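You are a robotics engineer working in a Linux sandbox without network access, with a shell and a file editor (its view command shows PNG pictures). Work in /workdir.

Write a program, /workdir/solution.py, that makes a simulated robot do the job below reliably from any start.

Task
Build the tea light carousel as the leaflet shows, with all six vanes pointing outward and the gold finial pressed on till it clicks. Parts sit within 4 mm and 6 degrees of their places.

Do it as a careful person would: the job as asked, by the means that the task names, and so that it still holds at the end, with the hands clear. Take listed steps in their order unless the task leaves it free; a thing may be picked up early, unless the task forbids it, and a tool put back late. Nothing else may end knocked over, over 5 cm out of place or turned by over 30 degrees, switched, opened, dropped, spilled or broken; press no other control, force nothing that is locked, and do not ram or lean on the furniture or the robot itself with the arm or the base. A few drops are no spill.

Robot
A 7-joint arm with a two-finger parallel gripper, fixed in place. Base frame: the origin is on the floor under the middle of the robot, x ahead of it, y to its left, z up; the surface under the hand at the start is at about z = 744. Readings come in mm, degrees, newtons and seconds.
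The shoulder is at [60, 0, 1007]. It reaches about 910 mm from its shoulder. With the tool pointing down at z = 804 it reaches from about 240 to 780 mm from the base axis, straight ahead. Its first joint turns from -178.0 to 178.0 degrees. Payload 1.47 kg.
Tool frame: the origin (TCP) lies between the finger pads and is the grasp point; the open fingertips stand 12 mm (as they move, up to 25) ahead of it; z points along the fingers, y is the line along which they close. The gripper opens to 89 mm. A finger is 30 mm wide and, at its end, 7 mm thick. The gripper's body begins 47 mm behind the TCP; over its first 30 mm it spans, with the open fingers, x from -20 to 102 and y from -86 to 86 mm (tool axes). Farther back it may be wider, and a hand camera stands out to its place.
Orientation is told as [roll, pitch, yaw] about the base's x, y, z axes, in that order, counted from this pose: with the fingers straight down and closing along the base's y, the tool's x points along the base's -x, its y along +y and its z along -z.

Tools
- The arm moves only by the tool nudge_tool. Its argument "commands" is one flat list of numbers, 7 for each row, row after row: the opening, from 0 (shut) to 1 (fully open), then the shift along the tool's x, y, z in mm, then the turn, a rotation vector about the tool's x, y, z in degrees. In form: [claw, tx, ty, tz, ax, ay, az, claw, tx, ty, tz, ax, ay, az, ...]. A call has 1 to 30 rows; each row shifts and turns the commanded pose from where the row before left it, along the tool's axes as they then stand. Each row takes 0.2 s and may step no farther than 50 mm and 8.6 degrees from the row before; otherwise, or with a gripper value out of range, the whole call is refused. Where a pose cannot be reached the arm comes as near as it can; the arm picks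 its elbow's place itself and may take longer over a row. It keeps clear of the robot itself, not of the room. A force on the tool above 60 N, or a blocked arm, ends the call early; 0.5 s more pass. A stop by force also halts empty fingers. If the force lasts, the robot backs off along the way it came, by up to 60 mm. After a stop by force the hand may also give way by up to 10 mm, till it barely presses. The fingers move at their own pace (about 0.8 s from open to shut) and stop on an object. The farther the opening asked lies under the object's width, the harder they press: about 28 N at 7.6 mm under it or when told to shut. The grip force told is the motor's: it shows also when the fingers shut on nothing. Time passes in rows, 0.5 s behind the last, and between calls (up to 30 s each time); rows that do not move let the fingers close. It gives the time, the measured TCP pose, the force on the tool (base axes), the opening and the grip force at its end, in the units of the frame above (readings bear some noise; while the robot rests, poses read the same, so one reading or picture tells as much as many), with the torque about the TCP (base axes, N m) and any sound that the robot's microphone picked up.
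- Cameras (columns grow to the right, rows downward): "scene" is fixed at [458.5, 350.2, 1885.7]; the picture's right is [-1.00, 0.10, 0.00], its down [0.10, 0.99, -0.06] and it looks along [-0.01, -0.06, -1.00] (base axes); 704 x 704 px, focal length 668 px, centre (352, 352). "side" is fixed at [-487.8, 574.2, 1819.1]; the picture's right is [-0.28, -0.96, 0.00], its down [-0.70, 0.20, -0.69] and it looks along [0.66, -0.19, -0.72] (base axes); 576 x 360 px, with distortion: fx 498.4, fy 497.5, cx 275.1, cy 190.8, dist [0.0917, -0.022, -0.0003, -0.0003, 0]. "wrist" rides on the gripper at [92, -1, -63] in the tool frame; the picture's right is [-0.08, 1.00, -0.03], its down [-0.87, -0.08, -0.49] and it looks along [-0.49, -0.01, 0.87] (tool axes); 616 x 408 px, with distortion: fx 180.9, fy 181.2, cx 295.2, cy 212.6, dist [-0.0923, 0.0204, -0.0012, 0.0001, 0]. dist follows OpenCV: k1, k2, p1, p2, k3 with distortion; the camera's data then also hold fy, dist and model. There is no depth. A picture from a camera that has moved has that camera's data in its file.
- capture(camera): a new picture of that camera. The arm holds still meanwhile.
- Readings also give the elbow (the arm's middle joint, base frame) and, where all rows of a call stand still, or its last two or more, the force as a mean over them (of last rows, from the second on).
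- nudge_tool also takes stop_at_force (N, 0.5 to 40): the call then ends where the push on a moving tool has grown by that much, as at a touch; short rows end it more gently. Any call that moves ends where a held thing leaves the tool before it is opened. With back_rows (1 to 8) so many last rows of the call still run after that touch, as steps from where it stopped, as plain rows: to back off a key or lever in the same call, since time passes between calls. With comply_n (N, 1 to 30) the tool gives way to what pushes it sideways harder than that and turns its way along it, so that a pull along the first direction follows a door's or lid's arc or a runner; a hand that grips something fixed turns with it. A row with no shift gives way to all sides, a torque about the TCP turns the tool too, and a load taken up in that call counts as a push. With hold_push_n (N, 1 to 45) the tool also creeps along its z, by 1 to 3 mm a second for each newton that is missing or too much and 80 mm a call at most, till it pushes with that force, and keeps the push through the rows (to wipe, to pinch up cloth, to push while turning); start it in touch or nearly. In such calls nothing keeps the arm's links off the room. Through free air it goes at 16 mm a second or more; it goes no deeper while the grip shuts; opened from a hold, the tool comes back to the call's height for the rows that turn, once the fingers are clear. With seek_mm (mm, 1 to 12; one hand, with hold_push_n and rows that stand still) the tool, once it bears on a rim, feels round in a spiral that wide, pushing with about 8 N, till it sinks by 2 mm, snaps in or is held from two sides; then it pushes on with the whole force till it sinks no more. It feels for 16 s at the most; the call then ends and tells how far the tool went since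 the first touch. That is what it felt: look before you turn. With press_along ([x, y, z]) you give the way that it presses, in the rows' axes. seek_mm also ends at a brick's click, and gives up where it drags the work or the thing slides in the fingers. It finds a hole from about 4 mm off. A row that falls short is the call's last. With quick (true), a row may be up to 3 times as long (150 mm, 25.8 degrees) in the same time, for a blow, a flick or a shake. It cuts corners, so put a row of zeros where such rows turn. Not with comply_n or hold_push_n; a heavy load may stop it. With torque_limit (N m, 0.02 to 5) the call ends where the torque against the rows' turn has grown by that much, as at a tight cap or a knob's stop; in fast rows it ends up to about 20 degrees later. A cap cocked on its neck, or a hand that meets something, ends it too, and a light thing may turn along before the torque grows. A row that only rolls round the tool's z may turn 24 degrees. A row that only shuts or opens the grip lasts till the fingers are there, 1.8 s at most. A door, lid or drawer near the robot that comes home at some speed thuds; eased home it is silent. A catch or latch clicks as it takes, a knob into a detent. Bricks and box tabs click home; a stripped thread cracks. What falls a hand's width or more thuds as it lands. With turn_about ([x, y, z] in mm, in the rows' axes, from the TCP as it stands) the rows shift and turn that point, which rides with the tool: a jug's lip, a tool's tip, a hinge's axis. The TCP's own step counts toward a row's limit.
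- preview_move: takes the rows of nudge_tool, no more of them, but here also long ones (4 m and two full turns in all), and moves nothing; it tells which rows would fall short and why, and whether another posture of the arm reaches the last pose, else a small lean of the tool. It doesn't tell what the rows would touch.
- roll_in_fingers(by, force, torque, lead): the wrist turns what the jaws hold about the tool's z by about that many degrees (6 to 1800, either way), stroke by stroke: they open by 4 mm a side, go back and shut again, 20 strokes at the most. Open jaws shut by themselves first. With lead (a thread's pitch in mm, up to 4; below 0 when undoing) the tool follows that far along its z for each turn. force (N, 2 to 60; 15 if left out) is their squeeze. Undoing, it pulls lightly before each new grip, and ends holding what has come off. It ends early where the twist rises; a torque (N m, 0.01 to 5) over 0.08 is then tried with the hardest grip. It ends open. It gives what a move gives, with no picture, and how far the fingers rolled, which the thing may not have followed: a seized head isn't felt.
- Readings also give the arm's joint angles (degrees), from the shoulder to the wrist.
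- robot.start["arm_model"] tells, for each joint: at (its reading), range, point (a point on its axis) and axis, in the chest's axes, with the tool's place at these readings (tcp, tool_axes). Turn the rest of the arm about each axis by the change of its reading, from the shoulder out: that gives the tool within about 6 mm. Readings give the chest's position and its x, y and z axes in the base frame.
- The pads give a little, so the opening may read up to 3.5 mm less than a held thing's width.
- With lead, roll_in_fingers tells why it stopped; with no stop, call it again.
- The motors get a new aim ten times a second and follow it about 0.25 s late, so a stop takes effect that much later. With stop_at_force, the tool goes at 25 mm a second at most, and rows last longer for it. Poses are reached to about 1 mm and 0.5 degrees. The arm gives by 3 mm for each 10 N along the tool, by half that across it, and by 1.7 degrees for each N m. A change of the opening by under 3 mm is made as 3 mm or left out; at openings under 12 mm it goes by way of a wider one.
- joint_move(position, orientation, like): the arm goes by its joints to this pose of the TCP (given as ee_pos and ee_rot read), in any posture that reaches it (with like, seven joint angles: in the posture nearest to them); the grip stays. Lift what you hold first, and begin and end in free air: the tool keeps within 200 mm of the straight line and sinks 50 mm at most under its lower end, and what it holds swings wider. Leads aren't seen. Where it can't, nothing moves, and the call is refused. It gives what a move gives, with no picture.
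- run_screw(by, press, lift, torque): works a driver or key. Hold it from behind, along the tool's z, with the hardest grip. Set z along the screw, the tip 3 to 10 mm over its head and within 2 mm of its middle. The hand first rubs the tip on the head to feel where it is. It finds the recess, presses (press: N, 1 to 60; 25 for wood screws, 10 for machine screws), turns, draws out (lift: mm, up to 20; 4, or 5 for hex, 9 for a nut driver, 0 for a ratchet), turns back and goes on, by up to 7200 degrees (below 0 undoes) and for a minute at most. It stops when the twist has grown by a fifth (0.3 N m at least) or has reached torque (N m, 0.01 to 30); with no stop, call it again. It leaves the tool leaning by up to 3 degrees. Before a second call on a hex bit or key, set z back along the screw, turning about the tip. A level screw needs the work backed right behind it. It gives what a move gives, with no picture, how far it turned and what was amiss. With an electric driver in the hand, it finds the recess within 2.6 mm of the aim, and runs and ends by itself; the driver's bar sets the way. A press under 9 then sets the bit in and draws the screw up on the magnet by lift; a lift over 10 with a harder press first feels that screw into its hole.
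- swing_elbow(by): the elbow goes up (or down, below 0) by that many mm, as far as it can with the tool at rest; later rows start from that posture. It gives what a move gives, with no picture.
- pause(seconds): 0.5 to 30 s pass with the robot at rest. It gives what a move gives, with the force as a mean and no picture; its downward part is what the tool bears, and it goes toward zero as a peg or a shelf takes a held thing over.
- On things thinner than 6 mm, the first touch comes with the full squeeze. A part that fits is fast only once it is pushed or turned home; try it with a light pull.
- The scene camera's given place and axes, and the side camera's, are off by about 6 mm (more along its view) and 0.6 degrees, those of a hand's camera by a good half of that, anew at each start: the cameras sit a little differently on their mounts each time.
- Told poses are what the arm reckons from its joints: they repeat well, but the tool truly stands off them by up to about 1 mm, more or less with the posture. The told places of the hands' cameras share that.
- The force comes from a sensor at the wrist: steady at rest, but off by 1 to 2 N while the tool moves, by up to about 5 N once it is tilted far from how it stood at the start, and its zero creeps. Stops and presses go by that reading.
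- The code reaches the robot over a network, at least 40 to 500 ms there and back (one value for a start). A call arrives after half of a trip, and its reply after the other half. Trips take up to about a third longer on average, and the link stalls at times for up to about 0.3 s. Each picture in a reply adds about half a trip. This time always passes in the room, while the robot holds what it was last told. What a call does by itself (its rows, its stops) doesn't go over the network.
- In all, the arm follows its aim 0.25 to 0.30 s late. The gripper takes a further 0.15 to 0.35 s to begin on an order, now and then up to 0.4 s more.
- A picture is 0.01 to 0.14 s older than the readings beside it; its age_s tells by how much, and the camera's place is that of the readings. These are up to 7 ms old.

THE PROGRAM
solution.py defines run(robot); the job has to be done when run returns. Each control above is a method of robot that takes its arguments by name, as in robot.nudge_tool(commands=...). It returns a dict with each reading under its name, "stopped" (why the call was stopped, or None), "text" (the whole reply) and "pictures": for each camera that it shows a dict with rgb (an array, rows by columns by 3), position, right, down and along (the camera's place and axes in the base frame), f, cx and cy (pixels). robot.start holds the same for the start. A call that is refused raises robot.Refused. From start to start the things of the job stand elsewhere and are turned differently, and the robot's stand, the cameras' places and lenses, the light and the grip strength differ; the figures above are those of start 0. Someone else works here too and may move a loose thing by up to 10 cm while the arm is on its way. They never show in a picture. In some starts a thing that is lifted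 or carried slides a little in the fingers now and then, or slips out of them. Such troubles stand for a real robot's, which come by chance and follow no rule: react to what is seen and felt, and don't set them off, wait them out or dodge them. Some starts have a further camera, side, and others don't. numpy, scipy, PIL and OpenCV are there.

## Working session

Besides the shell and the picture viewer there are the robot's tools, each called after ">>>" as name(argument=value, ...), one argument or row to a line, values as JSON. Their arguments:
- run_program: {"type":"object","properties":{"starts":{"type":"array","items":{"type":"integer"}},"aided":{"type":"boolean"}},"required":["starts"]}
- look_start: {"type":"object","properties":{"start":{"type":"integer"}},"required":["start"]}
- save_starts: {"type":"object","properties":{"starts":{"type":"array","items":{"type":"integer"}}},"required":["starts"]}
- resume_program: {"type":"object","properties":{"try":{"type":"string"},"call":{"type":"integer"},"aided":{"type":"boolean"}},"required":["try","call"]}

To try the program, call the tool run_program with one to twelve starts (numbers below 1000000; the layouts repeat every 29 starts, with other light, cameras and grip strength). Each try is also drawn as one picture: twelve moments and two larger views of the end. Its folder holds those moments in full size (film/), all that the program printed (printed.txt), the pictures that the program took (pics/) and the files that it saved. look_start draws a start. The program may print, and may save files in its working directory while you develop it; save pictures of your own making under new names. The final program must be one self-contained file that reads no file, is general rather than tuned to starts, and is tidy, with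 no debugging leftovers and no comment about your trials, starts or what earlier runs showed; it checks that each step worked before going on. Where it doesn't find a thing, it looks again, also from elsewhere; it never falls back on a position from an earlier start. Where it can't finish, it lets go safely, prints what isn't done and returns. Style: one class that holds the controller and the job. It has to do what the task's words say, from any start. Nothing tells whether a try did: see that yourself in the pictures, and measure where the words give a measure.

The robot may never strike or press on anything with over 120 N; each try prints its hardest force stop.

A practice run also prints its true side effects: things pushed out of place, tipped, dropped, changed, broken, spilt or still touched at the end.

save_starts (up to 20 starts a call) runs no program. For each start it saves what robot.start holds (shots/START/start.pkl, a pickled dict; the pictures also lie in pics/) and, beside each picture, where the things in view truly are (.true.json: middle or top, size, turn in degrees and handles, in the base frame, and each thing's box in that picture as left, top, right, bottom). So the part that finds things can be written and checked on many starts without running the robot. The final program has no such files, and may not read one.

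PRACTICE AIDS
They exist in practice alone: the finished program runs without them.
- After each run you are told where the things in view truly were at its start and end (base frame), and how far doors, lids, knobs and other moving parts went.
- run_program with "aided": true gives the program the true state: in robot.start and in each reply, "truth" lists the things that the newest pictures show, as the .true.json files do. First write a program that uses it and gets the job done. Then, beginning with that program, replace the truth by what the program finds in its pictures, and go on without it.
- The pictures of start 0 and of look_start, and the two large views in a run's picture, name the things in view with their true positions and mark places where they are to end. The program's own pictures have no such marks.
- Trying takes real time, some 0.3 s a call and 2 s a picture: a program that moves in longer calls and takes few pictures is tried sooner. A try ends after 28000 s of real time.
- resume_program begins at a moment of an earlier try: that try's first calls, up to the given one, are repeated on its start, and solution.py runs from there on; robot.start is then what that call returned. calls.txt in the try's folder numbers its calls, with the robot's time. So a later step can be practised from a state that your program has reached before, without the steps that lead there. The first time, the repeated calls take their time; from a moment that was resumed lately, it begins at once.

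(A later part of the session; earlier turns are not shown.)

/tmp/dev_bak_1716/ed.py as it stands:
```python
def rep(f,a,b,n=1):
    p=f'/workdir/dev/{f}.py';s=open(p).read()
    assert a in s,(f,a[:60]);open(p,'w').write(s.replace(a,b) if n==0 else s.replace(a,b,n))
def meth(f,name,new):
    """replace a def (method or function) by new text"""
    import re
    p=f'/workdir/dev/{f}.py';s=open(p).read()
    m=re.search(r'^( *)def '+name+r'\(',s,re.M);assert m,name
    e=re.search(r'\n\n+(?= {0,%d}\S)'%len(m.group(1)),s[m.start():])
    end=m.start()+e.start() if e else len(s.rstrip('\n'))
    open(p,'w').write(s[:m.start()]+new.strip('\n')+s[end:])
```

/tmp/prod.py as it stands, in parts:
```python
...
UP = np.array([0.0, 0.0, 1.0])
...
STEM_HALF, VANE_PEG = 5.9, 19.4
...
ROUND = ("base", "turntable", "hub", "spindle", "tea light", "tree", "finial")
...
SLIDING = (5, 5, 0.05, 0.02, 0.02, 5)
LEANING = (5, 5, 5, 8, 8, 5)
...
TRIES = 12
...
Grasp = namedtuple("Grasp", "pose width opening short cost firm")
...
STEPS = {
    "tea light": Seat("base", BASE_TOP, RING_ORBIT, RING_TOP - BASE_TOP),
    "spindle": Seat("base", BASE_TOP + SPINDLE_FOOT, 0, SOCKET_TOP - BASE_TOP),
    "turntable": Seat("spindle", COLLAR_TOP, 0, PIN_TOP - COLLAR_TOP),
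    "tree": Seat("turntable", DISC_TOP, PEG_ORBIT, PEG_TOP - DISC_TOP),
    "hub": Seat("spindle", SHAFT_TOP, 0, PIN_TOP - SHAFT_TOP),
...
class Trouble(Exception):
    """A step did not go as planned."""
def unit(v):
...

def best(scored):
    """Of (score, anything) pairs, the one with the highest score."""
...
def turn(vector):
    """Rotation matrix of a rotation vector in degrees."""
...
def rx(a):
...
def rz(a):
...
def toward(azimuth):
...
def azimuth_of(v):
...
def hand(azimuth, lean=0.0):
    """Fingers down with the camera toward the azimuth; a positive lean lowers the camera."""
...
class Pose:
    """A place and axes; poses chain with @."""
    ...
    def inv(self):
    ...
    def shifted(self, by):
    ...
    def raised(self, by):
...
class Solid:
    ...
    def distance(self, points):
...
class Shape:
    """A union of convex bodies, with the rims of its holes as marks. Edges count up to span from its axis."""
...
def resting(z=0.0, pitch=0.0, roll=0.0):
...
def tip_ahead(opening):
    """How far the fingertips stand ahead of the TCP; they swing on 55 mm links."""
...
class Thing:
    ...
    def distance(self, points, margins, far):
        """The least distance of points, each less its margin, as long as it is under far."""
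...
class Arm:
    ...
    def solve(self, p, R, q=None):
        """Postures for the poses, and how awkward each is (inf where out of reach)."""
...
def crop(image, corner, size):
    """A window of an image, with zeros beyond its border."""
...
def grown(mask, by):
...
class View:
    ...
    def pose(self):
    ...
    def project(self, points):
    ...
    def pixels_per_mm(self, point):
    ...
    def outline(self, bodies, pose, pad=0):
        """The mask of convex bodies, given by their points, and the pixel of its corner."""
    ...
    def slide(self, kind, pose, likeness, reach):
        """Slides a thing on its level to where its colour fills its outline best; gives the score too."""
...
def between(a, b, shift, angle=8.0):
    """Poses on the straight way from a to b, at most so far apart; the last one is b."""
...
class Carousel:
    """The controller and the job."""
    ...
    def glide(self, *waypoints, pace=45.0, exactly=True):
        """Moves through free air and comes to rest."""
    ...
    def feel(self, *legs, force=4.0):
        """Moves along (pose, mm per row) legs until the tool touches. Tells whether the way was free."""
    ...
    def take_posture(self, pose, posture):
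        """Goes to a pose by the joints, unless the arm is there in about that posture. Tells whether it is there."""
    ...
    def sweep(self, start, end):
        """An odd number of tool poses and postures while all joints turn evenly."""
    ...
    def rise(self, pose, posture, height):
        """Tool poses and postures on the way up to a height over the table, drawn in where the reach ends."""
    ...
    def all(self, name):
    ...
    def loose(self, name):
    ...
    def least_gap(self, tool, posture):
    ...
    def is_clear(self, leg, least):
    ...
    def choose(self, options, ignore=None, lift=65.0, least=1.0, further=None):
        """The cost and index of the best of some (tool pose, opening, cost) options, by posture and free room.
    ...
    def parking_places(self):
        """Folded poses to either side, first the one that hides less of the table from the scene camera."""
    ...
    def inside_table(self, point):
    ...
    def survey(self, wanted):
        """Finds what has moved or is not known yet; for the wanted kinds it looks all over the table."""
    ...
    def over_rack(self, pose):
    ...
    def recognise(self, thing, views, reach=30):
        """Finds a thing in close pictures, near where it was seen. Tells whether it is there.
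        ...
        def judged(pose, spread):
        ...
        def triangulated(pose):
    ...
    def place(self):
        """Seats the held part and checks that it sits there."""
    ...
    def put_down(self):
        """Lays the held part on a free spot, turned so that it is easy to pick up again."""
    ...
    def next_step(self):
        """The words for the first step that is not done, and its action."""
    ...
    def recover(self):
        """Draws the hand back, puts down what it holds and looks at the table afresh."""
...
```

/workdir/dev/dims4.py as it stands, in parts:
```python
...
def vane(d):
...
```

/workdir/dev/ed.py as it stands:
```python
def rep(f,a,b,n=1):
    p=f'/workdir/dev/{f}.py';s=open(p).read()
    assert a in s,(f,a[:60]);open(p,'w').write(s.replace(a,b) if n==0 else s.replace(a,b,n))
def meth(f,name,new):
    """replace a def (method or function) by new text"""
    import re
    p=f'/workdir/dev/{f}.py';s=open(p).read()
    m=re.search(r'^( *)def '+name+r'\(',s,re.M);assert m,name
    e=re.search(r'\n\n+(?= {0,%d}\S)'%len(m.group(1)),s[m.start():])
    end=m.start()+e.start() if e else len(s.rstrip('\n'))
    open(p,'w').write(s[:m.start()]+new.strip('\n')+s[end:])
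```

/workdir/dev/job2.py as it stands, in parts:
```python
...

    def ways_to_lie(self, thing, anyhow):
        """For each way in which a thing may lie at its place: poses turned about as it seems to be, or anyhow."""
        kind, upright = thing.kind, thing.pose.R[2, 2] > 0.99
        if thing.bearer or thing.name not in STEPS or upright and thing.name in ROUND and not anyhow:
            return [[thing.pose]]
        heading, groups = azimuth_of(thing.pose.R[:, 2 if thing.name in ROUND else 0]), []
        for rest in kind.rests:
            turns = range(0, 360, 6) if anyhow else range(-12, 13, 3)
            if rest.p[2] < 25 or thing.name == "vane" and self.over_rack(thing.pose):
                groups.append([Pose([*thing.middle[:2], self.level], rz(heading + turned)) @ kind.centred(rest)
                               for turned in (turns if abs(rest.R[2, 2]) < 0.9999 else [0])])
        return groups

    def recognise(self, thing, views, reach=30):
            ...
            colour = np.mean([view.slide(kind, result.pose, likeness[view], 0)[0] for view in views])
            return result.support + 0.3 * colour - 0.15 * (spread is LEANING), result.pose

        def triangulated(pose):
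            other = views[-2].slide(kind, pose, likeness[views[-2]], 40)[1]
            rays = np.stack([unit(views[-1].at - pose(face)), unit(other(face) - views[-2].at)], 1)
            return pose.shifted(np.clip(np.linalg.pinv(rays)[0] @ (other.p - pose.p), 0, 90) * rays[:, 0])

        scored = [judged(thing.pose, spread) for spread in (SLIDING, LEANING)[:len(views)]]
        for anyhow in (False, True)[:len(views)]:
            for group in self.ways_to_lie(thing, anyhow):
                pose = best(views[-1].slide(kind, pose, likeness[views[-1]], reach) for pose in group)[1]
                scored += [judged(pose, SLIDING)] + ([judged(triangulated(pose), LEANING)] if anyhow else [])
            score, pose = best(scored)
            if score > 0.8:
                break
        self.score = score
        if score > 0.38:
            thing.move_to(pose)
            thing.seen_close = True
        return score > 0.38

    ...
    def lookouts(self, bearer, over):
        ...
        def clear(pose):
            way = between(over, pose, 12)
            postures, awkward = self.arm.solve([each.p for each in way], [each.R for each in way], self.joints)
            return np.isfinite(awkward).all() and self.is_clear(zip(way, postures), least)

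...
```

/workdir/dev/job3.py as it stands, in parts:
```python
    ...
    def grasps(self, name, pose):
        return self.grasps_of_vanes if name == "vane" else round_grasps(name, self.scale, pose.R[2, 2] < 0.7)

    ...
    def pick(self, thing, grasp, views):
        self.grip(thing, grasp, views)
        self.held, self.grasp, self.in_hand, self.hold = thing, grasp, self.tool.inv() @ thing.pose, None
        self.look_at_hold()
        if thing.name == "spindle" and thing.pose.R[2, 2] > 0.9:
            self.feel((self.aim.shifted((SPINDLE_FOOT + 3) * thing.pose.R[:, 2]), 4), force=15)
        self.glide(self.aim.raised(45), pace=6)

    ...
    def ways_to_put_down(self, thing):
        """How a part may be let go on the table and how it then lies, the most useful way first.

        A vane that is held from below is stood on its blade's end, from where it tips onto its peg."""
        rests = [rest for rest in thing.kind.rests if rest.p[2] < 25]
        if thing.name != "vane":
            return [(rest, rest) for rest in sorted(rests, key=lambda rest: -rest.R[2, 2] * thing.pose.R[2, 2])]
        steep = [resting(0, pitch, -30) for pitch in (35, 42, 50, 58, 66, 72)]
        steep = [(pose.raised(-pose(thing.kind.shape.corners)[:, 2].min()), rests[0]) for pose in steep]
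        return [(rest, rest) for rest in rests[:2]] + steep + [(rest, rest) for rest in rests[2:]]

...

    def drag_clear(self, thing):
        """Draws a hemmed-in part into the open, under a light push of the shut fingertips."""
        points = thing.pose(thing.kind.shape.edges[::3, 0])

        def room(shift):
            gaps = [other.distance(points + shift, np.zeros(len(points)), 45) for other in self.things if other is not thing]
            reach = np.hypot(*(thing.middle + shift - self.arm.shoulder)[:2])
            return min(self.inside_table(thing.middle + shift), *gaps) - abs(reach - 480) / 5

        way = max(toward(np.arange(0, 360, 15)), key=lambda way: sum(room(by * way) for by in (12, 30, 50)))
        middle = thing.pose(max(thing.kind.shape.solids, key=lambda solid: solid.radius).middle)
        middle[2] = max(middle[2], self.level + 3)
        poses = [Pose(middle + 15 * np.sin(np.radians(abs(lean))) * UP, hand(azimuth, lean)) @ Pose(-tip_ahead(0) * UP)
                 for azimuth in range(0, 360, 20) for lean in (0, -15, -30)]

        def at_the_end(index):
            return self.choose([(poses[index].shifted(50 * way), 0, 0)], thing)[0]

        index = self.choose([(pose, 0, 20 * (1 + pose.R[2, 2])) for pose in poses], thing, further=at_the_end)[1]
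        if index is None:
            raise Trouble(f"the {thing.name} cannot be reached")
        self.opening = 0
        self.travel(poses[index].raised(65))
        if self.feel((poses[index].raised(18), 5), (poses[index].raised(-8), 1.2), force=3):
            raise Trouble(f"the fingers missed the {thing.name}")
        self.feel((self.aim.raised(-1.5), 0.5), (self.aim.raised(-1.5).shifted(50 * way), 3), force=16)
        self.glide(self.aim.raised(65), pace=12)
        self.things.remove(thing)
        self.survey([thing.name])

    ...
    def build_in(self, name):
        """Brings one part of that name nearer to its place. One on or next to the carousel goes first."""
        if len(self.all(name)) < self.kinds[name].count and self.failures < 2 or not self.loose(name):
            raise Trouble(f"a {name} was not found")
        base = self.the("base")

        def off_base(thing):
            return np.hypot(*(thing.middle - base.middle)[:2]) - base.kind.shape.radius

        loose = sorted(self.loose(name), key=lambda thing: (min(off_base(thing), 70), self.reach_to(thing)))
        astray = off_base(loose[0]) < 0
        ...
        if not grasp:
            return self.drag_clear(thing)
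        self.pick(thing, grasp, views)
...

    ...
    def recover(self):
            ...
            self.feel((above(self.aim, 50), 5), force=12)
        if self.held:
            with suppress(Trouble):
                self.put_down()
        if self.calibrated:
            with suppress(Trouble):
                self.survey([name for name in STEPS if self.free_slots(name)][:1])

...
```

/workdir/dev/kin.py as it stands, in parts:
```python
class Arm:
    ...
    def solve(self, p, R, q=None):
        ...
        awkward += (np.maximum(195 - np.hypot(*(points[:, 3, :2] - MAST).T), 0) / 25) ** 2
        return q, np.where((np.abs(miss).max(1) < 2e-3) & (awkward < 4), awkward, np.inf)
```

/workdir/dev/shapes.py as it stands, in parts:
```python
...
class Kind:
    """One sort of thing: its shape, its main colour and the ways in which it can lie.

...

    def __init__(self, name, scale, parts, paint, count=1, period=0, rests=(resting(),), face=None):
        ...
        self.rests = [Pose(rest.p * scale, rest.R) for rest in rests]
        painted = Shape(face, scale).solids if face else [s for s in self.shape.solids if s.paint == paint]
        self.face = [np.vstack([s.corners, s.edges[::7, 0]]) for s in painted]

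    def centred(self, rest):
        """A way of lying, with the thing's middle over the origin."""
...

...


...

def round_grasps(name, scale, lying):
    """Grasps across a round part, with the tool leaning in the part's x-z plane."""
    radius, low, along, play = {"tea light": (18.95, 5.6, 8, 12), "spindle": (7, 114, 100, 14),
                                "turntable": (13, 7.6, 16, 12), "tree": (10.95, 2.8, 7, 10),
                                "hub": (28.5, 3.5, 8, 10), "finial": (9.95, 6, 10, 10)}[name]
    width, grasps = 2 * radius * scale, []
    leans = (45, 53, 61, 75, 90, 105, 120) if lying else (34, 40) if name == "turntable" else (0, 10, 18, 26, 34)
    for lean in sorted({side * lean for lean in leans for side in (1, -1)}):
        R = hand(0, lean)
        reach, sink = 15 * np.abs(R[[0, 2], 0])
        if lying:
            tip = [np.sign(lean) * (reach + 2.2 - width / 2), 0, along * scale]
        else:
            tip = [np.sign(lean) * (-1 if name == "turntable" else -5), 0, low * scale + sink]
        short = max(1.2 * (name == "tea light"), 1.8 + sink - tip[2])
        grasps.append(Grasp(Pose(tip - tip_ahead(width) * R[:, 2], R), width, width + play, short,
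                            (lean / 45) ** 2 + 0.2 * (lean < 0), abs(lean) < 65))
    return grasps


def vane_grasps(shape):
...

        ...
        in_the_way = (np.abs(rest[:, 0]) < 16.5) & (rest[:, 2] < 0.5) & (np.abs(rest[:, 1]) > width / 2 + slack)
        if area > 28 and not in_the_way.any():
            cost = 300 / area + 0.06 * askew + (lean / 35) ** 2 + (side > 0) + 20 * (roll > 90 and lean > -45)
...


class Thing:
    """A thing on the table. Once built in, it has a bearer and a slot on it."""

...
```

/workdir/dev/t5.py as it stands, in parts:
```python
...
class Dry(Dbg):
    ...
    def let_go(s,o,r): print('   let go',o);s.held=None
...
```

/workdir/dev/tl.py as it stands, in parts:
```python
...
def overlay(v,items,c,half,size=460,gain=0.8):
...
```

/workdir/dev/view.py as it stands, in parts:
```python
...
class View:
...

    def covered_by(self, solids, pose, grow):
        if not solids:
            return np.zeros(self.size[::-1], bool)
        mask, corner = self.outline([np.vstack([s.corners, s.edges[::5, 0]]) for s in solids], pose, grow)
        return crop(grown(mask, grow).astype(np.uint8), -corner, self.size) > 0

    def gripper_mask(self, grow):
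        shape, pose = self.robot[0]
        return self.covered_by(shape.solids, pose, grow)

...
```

View /workdir/v/a.png

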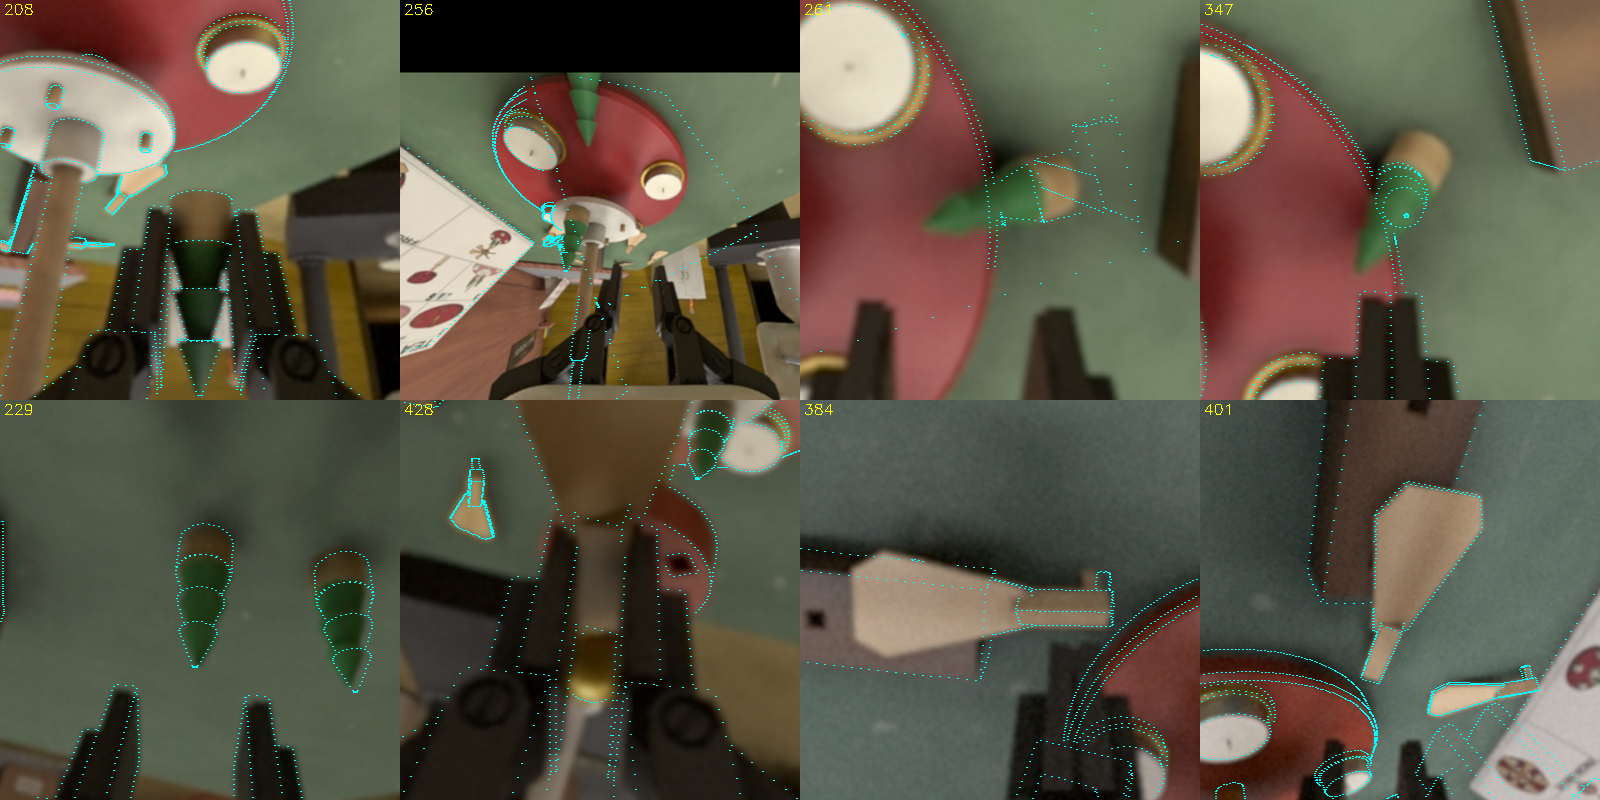

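```bash
cd /workdir && sed -n 205,216p runs/022_start13/calls.txt | cut -c1-200; dev/x "
R=Run((22,13))
for n in R.L:
    if 200<n<222:
        j,v=R.at(n);print(n,R.L[n]['by'],j.joints,j.tool.p,j.tool.R[:,2],j.tool.R[:,0],j.arm.solve(j.tool.p,j.tool.R), j.held and j.held.name,j.least_gap(j.tool,j.joints))
print(j.arm.low,j.arm.high)
"; dev/w 22 9 402 430
```

```text
205 377.9 s joint_move
206 380.1 s nudge_tool
207 382.4 s nudge_tool
208 382.6 s capture
209 384.4 s nudge_tool
210 386.1 s nudge_tool
211 390.9 s nudge_tool
212 392.3 s nudge_tool
213 393.7 s nudge_tool
214 395.1 s nudge_tool
215 400.2 s nudge_tool
216 402.6 s nudge_tool
201 look_at_hold [ 32.7  14.9  -4.6 135.  -44.5  36.8 -56.2] [473.09 146.97 779.5 ] [ 0.24 -0.37 -0.9 ] [-0.48  0.76 -0.44] (array([[ 38.44,  15.1 , -10.39, 135.14, -42.69,  35.96, -57.5 ]]), array([0.31])) tree -0.025182336871353073
208 look_at_hold [ 8.1 45.6 25.4 66.8 -0.5 91.  42.7] [555.55 284.73 892.98] [-0.44  0.09 -0.89] [ 0.87 -0.2  -0.45] (array([[21.99, 43.39,  2.26, 66.25, 13.65, 92.41, 34.7 ]]), array([0.2])) tree 25
219 overviews [-43.1 -23.8  -1.4 118.7  -0.4 105.2   0.4] [ 247.4 -186.3 1086.6] [-0.24  0.24 -0.94] [ 0.67 -0.66 -0.34] (array([[-44.87, -23.84,  -0.  , 118.7 ,   0.04, 105.14,  -0.15]]), array([2.07])) None 25
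221 look_from_beside [  6.7  12.4   5.4 113.9  31.5  46.1  96.4] [588.53 180.56 923.6 ] [ 0.11  0.43 -0.9 ] [-0.23 -0.87 -0.44] (array([[  7.4 ,  12.33,   4.63, 113.97,  31.69,  46.19,  96.15]]), array([0.22])) None 25
[-175. -116. -175.   -3. -175.  -95. -175.] [175. 118. 175. 181. 175. 178. 175.]
402 ===== vane
402 plan True inf cpu 0.5
402 plan False 7.74 az 7 z [-0.06 0.18 -0.98] gc 5.8 cpu 0.7
408 recognise vane {} True 0.86 [584. 55. 749.] [0.16 0.4 1.84] 0.86
408 plan True 8.64 az -178 z [ 0.31 0.32 -0.9 ] gc 4.0 cpu 2.3
413 recognise vane {} True 0.89 [584. 55. 749.] [ 0.23 -0.11 -0.03] 0.86
413 plan True 8.06 az -178 z [ 0.31 0.32 -0.9 ] gc 4.0 cpu 2.1
416 feel True off [-0.35 -0.26 0.57] F [0.0, -0.6, 0.5]
417 fingers 0.0 10.4 24.4 F [0.2, -0.4, 1.7]
418 inhand False [-0.54 0.45 -0.19] [ 0.23 -0.71 -0.95]
424 inhand False [ 0.18 -0.01 0.04] [0.26 0.2 0.02] [-0.09 0.03] 0.45
426 inhand False [-0.21 0.01 0.16] [-0.03 -0.05 -0.03] [-0.03 -0.01] 0.42
426 bearer [-0.29 0.42 -1.36] [0.3 0.12 0.52] tilt [0.36 0.09] [0.57 0.62]
428 inhand False [ 0.16 0.12 -0.08] [-0.06 0.07 -0.06] [-0.12 0.02] 0.34
428 bearer [-0.04 0.03 -0.02] [0.16 0.19 0.05] tilt [ 0.55 -0.07] [0.56 0.62 0.67]
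429 feel False off [ 1.06 -0.15 15.05] F [0.2, -0.5, 1.3]
```

```bash
cd /workdir && dev/x "
R=Run((22,13))
j,v=R.at(201,'after');h=(v.behind(j.blockers(j.held)).within(j.tool),j.in_hand)
j,v=R.at(208);j.hold=h
held_as=j.grasp._replace(pose=j.in_hand.inv(),short=j.grasp.short+1)
c,slot,planned=j.plan_placing('tree',held_as,least=0.1);print(c,slot,planned.p,planned.R[:,2])
ov=lambda: j.carrying(j.seat_pose('tree',slot)@Pose(48.5*UP),planned)
L=list(j.lookouts(j.the('turntable'),ov()))
for p in [planned,ov()]+L: print(p.p,j.arm.solve(p.p,p.R),j.least_gap(p,j.arm.solve(p.p,p.R)[0][0]))
j.in_hand=U(R.L[208]['after']['in_hand']);p=ov();print(p.p,p.R[:,2],j.arm.solve(p.p,p.R))
"; grep -h "feel False" runs/02[12]*/printed.txt | awk -F'[][]' '{split($2,a," "); if (a[3]<-5) print}' | wc -l
```

```text
0.21059650332419344 3 [569.01 343.59 845.42] [-0.44  0.09 -0.89]
[569.01 343.59 845.42] (array([[25.92, 57.01,  3.12, 50.62, 14.08, 93.08, 38.99]]), array([0.44])) 1.0012502214385677
[568.98 343.63 892.92] (array([[ 25.95,  56.48,   2.95,  43.91,  14.42, 100.12,  40.72]]), array([0.71])) 11.760422716390849
[555.85 285.08 892.92] (array([[22.02, 43.3 ,  2.26, 66.4 , 13.62, 92.18, 34.57]]), array([0.2])) 25
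[568.98 343.63 892.92] (array([[ 25.95,  56.48,   2.95,  43.91,  14.42, 100.12,  40.72]]), array([0.71])) 11.760422716390849
[570.48 343.65 894.21] [-0.5   0.1  -0.86] (array([[ 19.55,  62.36,  20.24,  36.  ,   2.92, 105.23,  46.01]]), array([inf]))
10
```

```bash
cd /workdir && dev/x "
R=Run((22,9))
N=[n for n in R.L if 222<n<=229];print([(n,R.L[n]['by']) for n in N])
j,v=R.at(229);v0=R.at(N[-2])[1]
t=min(j.loose('tree'),key=lambda t:np.linalg.norm(t.pose.p-[543,-370,731]))
r=fit([v0,v],t.kind.shape,t.pose,SLIDING,j.blockers(t),reaches=(4,3,2,1.5,1,1));print(r.support,r.supports,r.pose.p)
for w in (v0,v):
    print(w.slide(t.kind,r.pose,w.paints['green'],0)[0],np.median(w.rgb),np.median(np.abs(w.rgb-cv2.GaussianBlur(w.rgb,(0,0),1.5))))
    idx=t.kind.shape.seen_edges(r.pose,w,w.robot);o,a,wt,al,_=w.match_edges(r.pose(t.kind.shape.edges[idx,0]),t.kind.shape.edges[idx,1]@r.pose.R.T,1);print(len(o),np.percentile(wt,[10,50,90]),np.percentile(np.abs(o),[10,50,90]))
cv2.imwrite('v/a.png',np.vstack([np.hstack([w.rgb[:,:,::-1].astype(np.uint8),lab(w)]) for w in (v0,v)]))
"; dev/w 22 9 60 100 | grep -B3 -A2 "is not"; dev/w 22 9 229 256 | grep recog
```

```text
[(226, 'look_from_beside'), (229, 'approach')]
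0.326176705403704 [0.3  0.36] [ 541.94 -371.31  731.33]
0.8677425980567932 53.0 0.5478134
165 [0.06 0.65 1.  ] [0.11 0.6  1.57]
0.8969660997390747 52.0 0.53732276
165 [0.   0.71 1.  ] [0.14 0.53 1.22]
78 ===== tea light
78 plan True 8.14 az 15 z [-0. -0. -1.] gc 0.0 cpu 0.8
85 recognise tea light {} True 0.72 [ 326. -386. 731.] [-1.76 -1.23 -0.01] 1.0
tea light (2 to go): a tree is not where it was seen.
86 feel True off [-0.28 0.17 -0.43] F [-0.1, 0.2, -0.6]
88 survey {}
229 recognise tree {} False 0.35 [ 543. -370. 731.] [0. 0. 0.] 1.0
239 recognise tree {} False 0.31 [ 560. -364. 744.] [0. 0. 0.] -0.15
249 recognise tree {} True 0.65 [ 564. -419. 731.] [ 0.53 1.91 -0.03] 1.0
253 recognise tree {} True 0.66 [ 564. -419. 731.] [-0.11 0.06 0.01] 1.0
```

View /workdir/v/a.png

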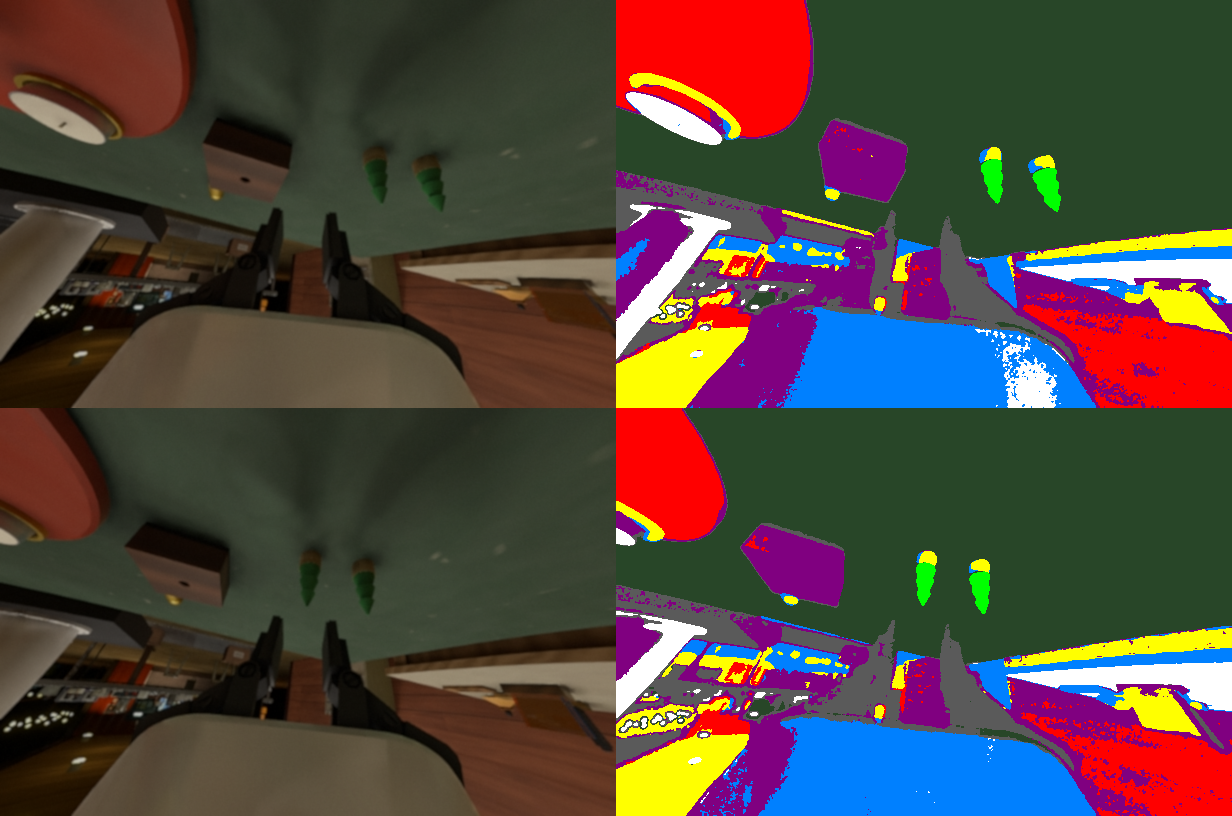

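```bash
cd /workdir && dev/x "
R=Run((22,9))
for n in (85,226,229,239):
    j,v=R.at(n)
    print(n,[(t.name,int(v.covered_by(t.kind.shape.solids,t.pose,2).sum())) for t in j.things if v.covered_by(t.kind.shape.solids,t.pose,2).sum()>5000],[t.pose.p.round() for t in j.loose('tree')])
j,v=R.at(229);print(j.the('leaflet').pose.p,azimuth_of(j.the('leaflet').pose.R[:,0]),v.at)
m=~j.unexplained(v,j.kinds['tree']);im=v.rgb[:,:,::-1].astype(np.uint8).copy();im[m,0]=200
j,v=R.at(85);b=overlay(v,[(t.kind.shape,t.pose) for t in j.things],v.size/2,308,616)[104:512]
cv2.imwrite('v/a.png',np.hstack([im,b]))
"
```

```text
85 [] [array([ 755., -439.,  731.]), array([ 339., -276.,  731.]), array([ 563., -417.,  731.]), array([ 543., -370.,  731.])]
226 [('base', 24822), ('leaflet', 123403), ('block', 6664)] [array([ 755., -439.,  731.]), array([ 563., -421.,  731.]), array([ 543., -370.,  731.])]
229 [('base', 12765), ('leaflet', 127132), ('block', 7442)] [array([ 755., -439.,  731.]), array([ 563., -421.,  731.]), array([ 543., -370.,  731.])]
239 [('base', 21814), ('leaflet', 35593), ('block', 7168), ('turntable', 7091), ('spindle', 5145)] [array([ 755., -439.,  731.]), array([ 563., -421.,  731.]), array([ 560., -364.,  744.])]
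[ 716.99 -148.6   731.35] -4.632889972187198 [ 643.89 -312.71  851.9 ]
```

View /workdir/v/a.png

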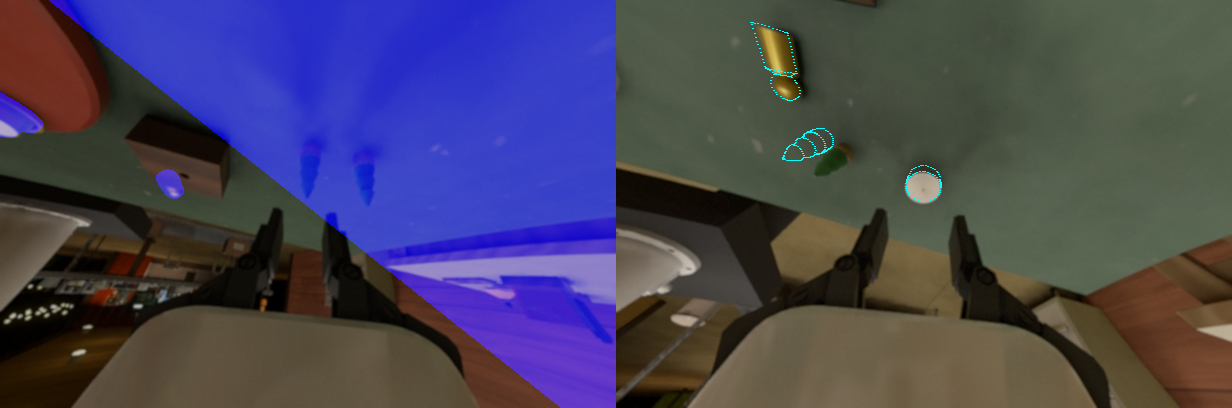

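```bash
cd /workdir && python3 - <<'E'
exec(open('/workdir/dev/ed.py').read())
meth('view','covered_by','''
    def covered_by(self, solids, pose, grow):
        bodies = [np.vstack([solid.corners, solid.edges[::5, 0]]) for solid in solids]
        bodies = [points[unit(pose(points) - self.at) @ self.R[:, 2] > 0.15] for points in bodies]
        if not any(map(len, bodies)):
            return np.zeros(self.size[::-1], bool)
        mask, corner = self.outline(filter(len, bodies), pose, grow)
        return crop(grown(mask, grow).astype(np.uint8), -corner, self.size) > 0
''')
rep('kin','''        return q, np.where((np.abs(miss).max(1) < 2e-3) & (awkward < 4), awkward, np.inf)''',
'''        stretched = (np.maximum(62 - q[:, 3], 0) / 12) ** 2
        return q, np.where((np.abs(miss).max(1) < 2e-3) & (awkward < 4), awkward + stretched, np.inf)''')
rep('shapes','if area > 28 and not','if area > (45 if slack else 28) and not')
meth('job1','travel','''
    def route(self, goal):
        """Three clear legs to a goal: up, across as low as can be, and down. From a tight spot it steps aside first."""
        (posture,), (awkward,) = self.arm.solve(goal.p, goal.R)

        def no_worse(leg):
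            gap = self.least_gap(*leg[0])
            return self.is_clear(leg, min(gap - 0.5, 0.4 * gap, 5))

        for aside in (0 * UP, *(50 * toward(np.arange(0, 360, 45)))) if np.isfinite(awkward) else ():
            step = [(self.aim, self.joints), *self.straight(self.aim, self.aim.shifted(aside))]
            for height in (0, 110, 150, 190, 230, 270, 310, 370, 440, 510) if no_worse(step) else ():
                up, down = self.rise(*step[-1], height), self.rise(goal, posture, height)
                across = self.sweep(up[-1][1], down[-1][1])
                if self.is_clear(across, 20) and no_worse(up) and no_worse(down):
                    return up, across, down
        raise Trouble("no clear way was found")

    def travel(self, goal):
        """Goes to a pose by a clear way. A load is carried gently, in rows."""
        up, across, down = self.route(goal)
        lead, rows = [pose for pose, _ in up], across[2::2]
        length = int(np.ceil(len(rows) / np.ceil(len(rows) / 15)))
        for first in range(0, len(rows), length):
            leg = rows[first:first + length]
            by_joints = length > 4 and not self.held
            self.glide(*lead, *[pose for pose, _ in leg if not by_joints], exactly=False)
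            if not self.take_posture(*leg[-1]):
                self.glide(*[pose for pose, _ in (leg if by_joints else leg[-1:])])
            lead = []
        self.glide(*[pose for pose, _ in down[-2:0:-1]], goal)

    def straight(self, start, end):
        """Tool poses and postures on a short straight way near the tool; none if it leaves the reach."""
        way = between(start, end, 12)
        postures, awkward = self.arm.solve([pose.p for pose in way], [pose.R for pose in way], self.joints)
        return list(zip(way, postures)) if np.isfinite(awkward[len(way) // 2:]).all() else []
''')
rep('job2','''            way = between(over, pose, 12)
            postures, awkward = self.arm.solve([each.p for each in way], [each.R for each in way], self.joints)
            return np.isfinite(awkward).all() and self.is_clear(zip(way, postures), least)''','''            way = self.straight(over, pose)
            return way and self.is_clear(way, least)''')
rep('job3','''thing, grasp, self.tool.inv() @ thing.pose, None
''','''thing, grasp, self.tool.inv() @ thing.pose, None
        if thing.name == "vane" and 8 < self.width < 2.1 * STEM_HALF * self.scale:
            self.in_hand = squared(self.in_hand)
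''')
rep('shapes','''class Thing:''','''def squared(vane):
    """A vane's pose in the tool frame once the pads have turned its stem flat between them."""
    flat, pivot = np.abs(vane.R[1]).argmax(), vane([14, 0, 0])
    swing = np.cross(vane.R[:, flat] * np.sign(vane.R[1, flat]), [0, 1, 0])
    return Pose(pivot * [1, 0, 1], turn(unit(swing) * np.degrees(np.arcsin(np.linalg.norm(swing))))) @ vane.shifted(-pivot)


class Thing:''')
meth('job3','drag_clear','''
    def push_clear(self, thing):
        """Pushes a part that cannot be gripped where it lies into easier reach, with the shut fingertips."""
        points, ways, options = thing.pose(thing.kind.shape.edges[::3, 0]), [], []

        def room(shift):
            gaps = [other.distance(points + shift, np.zeros(len(points)), 45) for other in self.things if other is not thing]
            return min(self.inside_table(thing.middle + shift), *gaps)

        for heading in range(0, 360, 15):
            way = toward(heading)
            rooms = [room(by * way) for by in (0, 15, 30, 50, 70)]
            cost = abs(np.hypot(*(thing.middle + 70 * way - self.arm.shoulder)[:2]) - 480) / 8 - rooms[-1] / 4
            rear = ((points - thing.middle) @ way)[np.abs((points - thing.middle) @ toward(heading + 90)) < 15].min()
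            for turned, lean, back in product(range(0, 360, 90), (0, -15, -30, -45), (15, 28, 45)):
                tip = [*(thing.middle + (rear - back) * way)[:2], max(points[:, 2].min(), self.level) + 4 - lean / 4]
                if min(rooms) >= min(rooms[0] - 1, 4):
                    ways.append((60 + back) * way)
                    options.append((Pose(tip, hand(heading + turned, lean)) @ Pose(-tip_ahead(0) * UP), 0, cost - lean / 15))

        def on_the_way(index):
            return max(self.choose([(options[index][0].shifted(share * ways[index]), 0, 0)], thing)[0] for share in (0.3, 0.65, 1))

        index = self.choose(options, further=on_the_way)[1] if options else None
        if index is None:
            raise Trouble(f"the {thing.name} cannot be reached")
        start, self.opening = options[index][0], 0
        self.travel(start.raised(65))
        if self.feel((start.raised(20), 5), (start, 2.5)):
            self.feel((start.shifted(ways[index]), 3), force=8)
        self.glide(self.aim.shifted(-8 * unit(ways[index])), self.aim.raised(65), pace=12, exactly=False)
        self.things.remove(thing)
        self.survey([thing.name])
''')
rep('job3','self.drag_clear','self.push_clear')
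rep('dbg','drag_clear','push_clear',0)
meth('shapes','round_grasps','''
def round_grasps(name, scale, lying):
    """Grasps across a round part, with the tool leaning in the part's x-z plane."""
    radius, low, along, play = {"tea light": (18.95, 5.6, 8, 12), "spindle": (7, 114, 100, 14),
                                "turntable": (13, 7.6, 16, 12), "tree": (10.95, 2.8, 7, 10),
                                "hub": (28.5, 3.5, 8, 10), "finial": (9.95, 6, 10, 10)}[name]
    width, grasps = 2 * radius * scale, []
    leans = (45, 53, 61, 75, 90, 105, 120) if lying else (34, 40) if name == "turntable" else (0, 10, 18, 26, 34)
    for lean in sorted({side * lean for lean in leans for side in (1, -1)}):
        R = hand(0, lean)
        reach, sink = 15 * np.abs(R[[0, 2], 0])
        if lying:
            tip = [np.sign(lean) * (reach + 2.2 - width / 2), 0, along * scale]
        else:
            tip = [np.sign(lean) * (-1 if name == "turntable" else -5), 0, low * scale + sink]
        short = max(1.2 * (name == "tea light"), 1.8 + sink - tip[2])
        grasps.append(Grasp(Pose(tip - tip_ahead(width) * R[:, 2], R), width, width + play, short,
                            (lean / 45) ** 2 + 0.2 * (lean < 0), abs(lean) < 65))
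    return grasps
''')
rep('job2','''        for rest in kind.rests:
            turns = range(0, 360, 6) if anyhow else range(-12, 13, 3)''','''        for rest in kind.rests + (kind.slants if anyhow else []):
            turns = range(0, 360, 6) if anyhow else range(-12, 13, 3)''')
rep('shapes','''        painted = Shape(face''','''        slants = product((-15, 30), (-30, 150)) if name == "vane" else product((20, 45, 70), [0])
        self.slants = [self.grounded(resting(0, pitch, roll)) for pitch, roll in slants]
        painted = Shape(face''')
rep('shapes','''    def centred(self''','''    def grounded(self, pose):
        return pose.raised(-pose(self.shape.corners)[:, 2].min())

    def centred(self''')
rep('shapes','the ways in which it can lie.','the ways in which it can lie, or lean on something.')
rep('job3','''        steep = [resting(0, pitch, -30) for pitch in (35, 42, 50, 58, 66, 72)]
        steep = [(pose.raised(-pose(thing.kind.shape.corners)[:, 2].min()), rests[0]) for pose in steep]
''','''        steep = [(thing.kind.grounded(resting(0, pitch, -30)), rests[0]) for pitch in (35, 42, 50, 58, 66, 72)]
''')
E
cat > dev/t8.py <<'E'
def rec(r,s,n,name):
    R=Run((r,s));K=list(R.L);i=K.index(n);k=i
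    while R.L[K[k]]['by']!='look_from_beside': k-=1
    views=[R.at(m)[1] for m in K[k:i+1]];j,v=R.at(n)
    t=min(j.loose(name),key=lambda t:np.linalg.norm(t.middle-j.tool([0,0,90])))
    t0=time.time();ok=Carousel.recognise(j,t,views)
    print(s,n,ok,round(j.score,2),t.pose.p-j.level*UP,'tilt',round(np.degrees(np.arccos(t.pose.R[2,2]))),'%.1fs'%(time.time()-t0))
    return j,t,overlay(v,[(t.kind.shape,t.pose)],v.project(t.middle),70*v.pixels_per_mm(t.middle),300)
E
dev/x "
exec(open('dev/t8.py').read())
ims=[]
for a in ((22,13,261,'tree'),(22,13,273,'tree'),(22,13,334,'tree'),(22,13,347,'tree'),(22,13,373,'tree'),(22,19,384,'vane'),(22,19,386,'vane'),(22,19,401,'vane'),(22,9,229,'tree'),(22,9,239,'tree')):
    j,t,im=rec(*a);ims.append(im);print('   ',[Carousel.plan_picking(j,t,d)[0] for d in (True,False)])
cv2.imwrite('v/a.png',mont(ims,5))
"
```

```text
13 261 True 0.8 [638.   282.85   7.61] tilt 45 0.7s
    [inf, inf]
13 273 True 0.81 [637.92 282.83   7.6 ] tilt 45 0.6s
    [inf, inf]
13 334 True 0.72 [636.41 279.76   7.6 ] tilt 45 0.6s
    [inf, inf]
13 347 True 0.77 [634.62 276.83   7.6 ] tilt 45 0.6s
    [inf, inf]
13 373 True 0.69 [639.37 272.73  10.1 ] tilt 70 0.6s
    [inf, inf]
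19 384 True 0.82 [461.09 256.93  20.26] tilt 29 1.3s
    [inf, np.float64(6.550399843331073)]
19 386 True 0.61 [460.59 257.42  17.18] tilt 149 1.8s
    [inf, np.float64(27.181297295263555)]
19 401 True 0.8 [460.76 258.    18.71] tilt 32 1.4s
    [inf, np.float64(7.238723926344742)]
9 229 True 0.59 [ 541.94 -371.31   -0.03] tilt 0 0.6s
    [np.float64(4.8203499984526115), np.float64(2.813069333755957)]
9 239 False 0.31 [ 560.02 -364.17   12.2 ] tilt 98 0.6s
    [np.float64(8.432296980133202), np.float64(6.426824986513427)]
```

View /workdir/v/a.png

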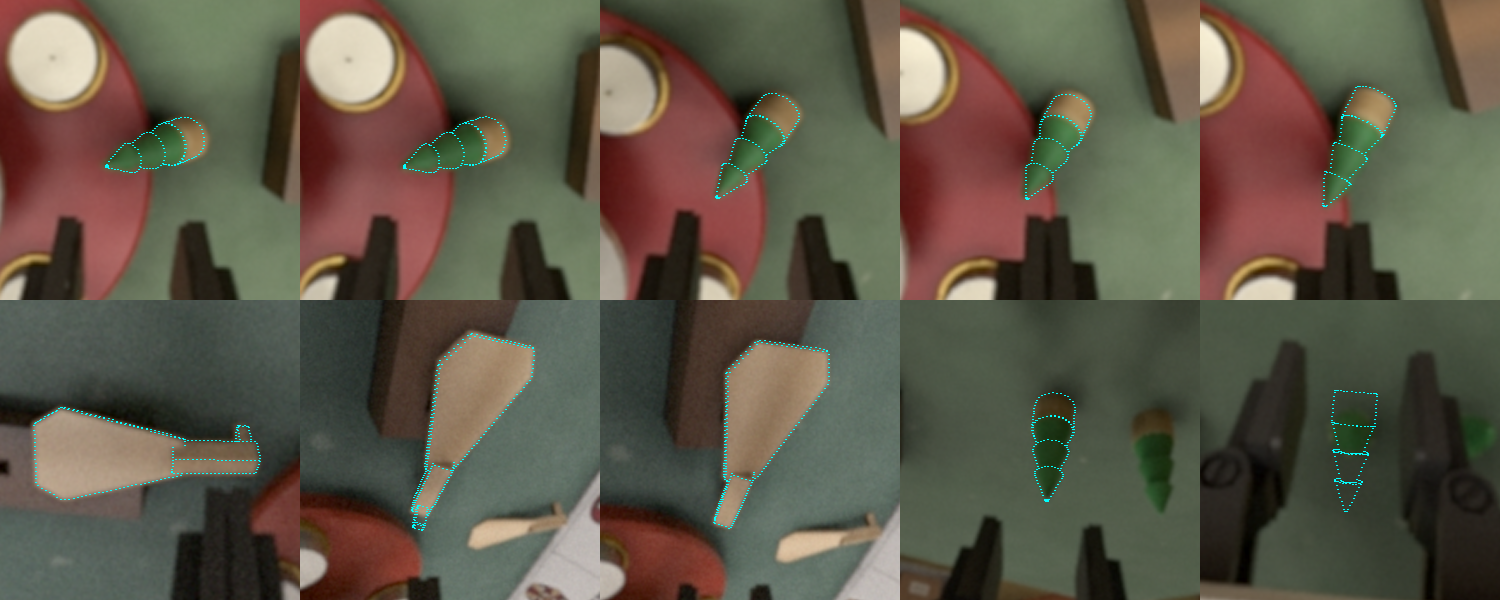

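```bash
cd /workdir && python3 - <<'E'
exec(open('/workdir/dev/ed.py').read())
meth('shapes','round_grasps','''
def round_grasps(name, scale, lying):
    """Grasps across a round part, with the tool leaning in the part's x-z plane.

    Those off the middle of the pads, or less deep, only serve to fetch the part from a tight spot."""
    radius, low, along, play = {"tea light": (18.95, 5.6, 8, 12), "spindle": (7, 114, 100, 14),
                                "turntable": (13, 7.6, 16, 12), "tree": (10.95, 2.8, 7, 10),
                                "hub": (28.5, 3.5, 8, 10), "finial": (9.95, 6, 10, 10)}[name]
    width, grasps = 2 * radius * scale, []
    leans = (45, 53, 61, 75, 90, 105, 120) if lying else (34, 40) if name == "turntable" else (0, 10, 18, 26, 34)
    for lean, (aside, back) in product(sorted({*leans, *np.negative(leans)}), ((0, 0), (10, 0), (-10, 0), (0, 4.5))):
        R, usual = hand(0, lean), not (aside or back)
        reach, sink = 15 * np.abs(R[[0, 2], 0])
        if lying:
            tip = [np.sign(lean) * (reach + 2.2 - width / 2), 0, along * scale]
        else:
            tip = [np.sign(lean) * (0 if aside else -1 if name == "turntable" else -5), 0, low * scale + sink]
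        short = max(1.2 * (name == "tea light"), 1.8 + sink - tip[2])
        pose = Pose(tip, R) @ Pose([aside, 0, -tip_ahead(width) - min(back, radius - 5.5)])
        grasps.append(Grasp(pose, width, width + (play if usual else 7), short,
                            (lean / 45) ** 2 + 0.2 * (lean < 0) + 5 * (not usual), usual and abs(lean) < 65))
    return grasps
''')
meth('job2','ways_to_lie','''
    def ways_to_lie(self, thing, rests, turns):
        """For each of some ways in which a loose part may lie at its place: poses, turned by some angles."""
        heading = azimuth_of(thing.pose.R[:, 2 if thing.name in ROUND else 0])
        for rest in rests:
            if rest.p[2] < 25 or rest in thing.kind.slants or thing.name == "vane" and self.over_rack(thing.pose):
                yield [Pose([*thing.middle[:2], self.level], rz(heading + turned)) @ thing.kind.centred(rest)
                       for turned in (turns if abs(rest.R[2, 2]) < 0.9999 else [0])]
''')
rep('job2','''        scored = [judged(thing.pose, spread) for spread in (SLIDING, LEANING)[:len(views)]]
        for anyhow in (False, True)[:len(views)]:
            for group in self.ways_to_lie(thing, anyhow):
                pose = best(views[-1].slide(kind, pose, likeness[views[-1]], reach) for pose in group)[1]
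                scored += [judged(pose, SLIDING)] + ([judged(triangulated(pose), LEANING)] if anyhow else [])
            score, pose = best(scored)
            if score > 0.8:
                break
        self.score = score''','''        def slid(poses):
            return best(views[-1].slide(kind, pose, likeness[views[-1]], reach) for pose in poses)[1]

        loose = thing.name in STEPS and not thing.bearer
        scored = [judged(thing.pose, spread) for spread in (SLIDING, LEANING)[:len(views)]]
        scored.append(judged(slid([thing.pose]), SLIDING))
        if loose and not (thing.name in ROUND and thing.pose.R[2, 2] > 0.99):
            scored += [judged(slid(poses), SLIDING) for poses in self.ways_to_lie(thing, kind.rests, range(-12, 13, 3))]
        if loose and len(views) > 1 and best(scored)[0] < 0.8:
            for rests, spread in ((kind.rests, SLIDING), (kind.slants, LEANING)):
                for pose in map(slid, self.ways_to_lie(thing, rests, range(0, 360, 6))):
                    scored += [judged(pose, spread), judged(triangulated(pose), LEANING)]
            for roll in (0, 180) if thing.name == "vane" else (0,):
                scored.append(judged(best(scored)[1] @ Pose(R=rx(roll)), LEANING))
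        score, pose = best(scored)
        self.score = score''')
rep('job3','''        if len(self.all(name)) < self.kinds[name].count and''','''        if self.held:
            return self.place() if self.grasp.firm else self.put_down()
        if len(self.all(name)) < self.kinds[name].count and''')
rep('job3','''        if self.calibrated:
            with suppress''','''        if self.calibrated and not self.held:
            with suppress''')
meth('job3','run','''
    def withdraw(self):
        """Lowers what is still held till it touches, lets go and parks the arm."""
        if self.held:
            with suppress(Trouble):
                self.feel((self.aim.raised(self.level - self.aim.p[2]), 3), force=3)
                self.let_go(self.grasp.opening, 65)
        for pose in self.parking_places():
            with suppress(Trouble):
                return self.travel(pose)

    def run(self):
        tries, failures = Counter(), Counter()
        while step := self.next_step():
            words, action = step
            tries[words] += 1
            self.failures = failures[words]
            if tries[words] > TRIES:
                print(f"Not done: {words} and the steps after it.")
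                break
            try:
                action()
            except Trouble as trouble:
                print(f"{words}: {trouble}.")
                self.failures = failures[words] = failures[words] + 1
                self.recover()
        self.withdraw()
''')
E
cat >> dev/t5.py <<'E'
Dry.glide=lambda s,*a,**k:None
Dry.survey=lambda s,*a,**k:None
def _feel(s,*l,**k): print('   feel to',l[-1][0].p);return True
Dry.feel=_feel
E
dev/x "
exec(open('dev/t8.py').read());exec(open('dev/t5.py').read())
for a in ((22,13,261,'tree'),(22,13,347,'tree'),(22,13,373,'tree'),(22,19,384,'vane'),(22,19,386,'vane'),(22,19,539,'vane'),(22,14,335,'finial'),(22,18,330,'finial'),(21,11,513,'vane'),(21,11,556,'vane')):
    j,t,im=rec(*a);c=[Carousel.plan_picking(j,t,d)[0] for d in (True,False)];print('   ',c)
    j.__class__=Dry;t0=time.time()
    try: Carousel.push_clear(j,t)
    except Trouble as e: print(e)
    print('   %.1fs'%(time.time()-t0))
"
```

```text
13 261 True 0.73 [640.09 281.81   8.38] tilt 52 0.7s
    [np.float64(6.9593301860036085), np.float64(4.674725893661735)]
the tree cannot be reached
   1.1s
13 347 True 0.71 [636.92 276.49   7.25] tilt 53 0.7s
    [np.float64(15.270133341288389), np.float64(8.226021613168378)]
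the tree cannot be reached
   2.0s
13 373 True 0.69 [636.75 272.57   8.06] tilt 59 0.6s
    [inf, np.float64(8.48578773636692)]
the tree cannot be reached
   1.7s
19 384 True 0.85 [460.66 257.02  19.38] tilt 28 1.6s
    [inf, np.float64(6.6484787454424925)]
the vane cannot be reached
   1.9s
19 386 True 0.76 [459.91 257.09  17.68] tilt 30 2.2s
    [inf, np.float64(7.154715035191412)]
the vane cannot be reached
   2.1s
19 539 True 0.82 [635.13 524.21  17.93] tilt 31 0.5s
    [inf, inf]
   travel [696.08 497.09 846.43] z [ 0.68  0.18 -0.71]
   feel to [696.08 497.09 781.43]
   feel to [611.08 474.32 781.43]
   1.9s
14 335 True 0.77 [869.59 -89.43   9.49] tilt 90 0.6s
    [inf, np.float64(16.137588586962025)]
   travel [ 912.52 -105.06  842.83] z [ 0.71 -0.   -0.71]
   feel to [ 912.52 -105.06  777.83]
   feel to [ 824.52 -105.06  777.83]
   0.9s
18 330 True 0.97 [797.97  72.57   9.26] tilt 90 0.3s
    [inf, np.float64(11.812474232391128)]
   travel [841.65  81.63 841.15] z [ 0.48 -0.13 -0.87]
   feel to [841.65  81.63 776.15]
   feel to [740.23 108.81 776.15]
   1.1s
11 513 True 0.92 [ 505.   -269.04   18.13] tilt 31 0.5s
    [inf, inf]
the vane cannot be reached
   0.6s
11 556 True 0.91 [ 505.01 -269.84   18.11] tilt 31 0.5s
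    [inf, inf]
the vane cannot be reached
   0.4s
```

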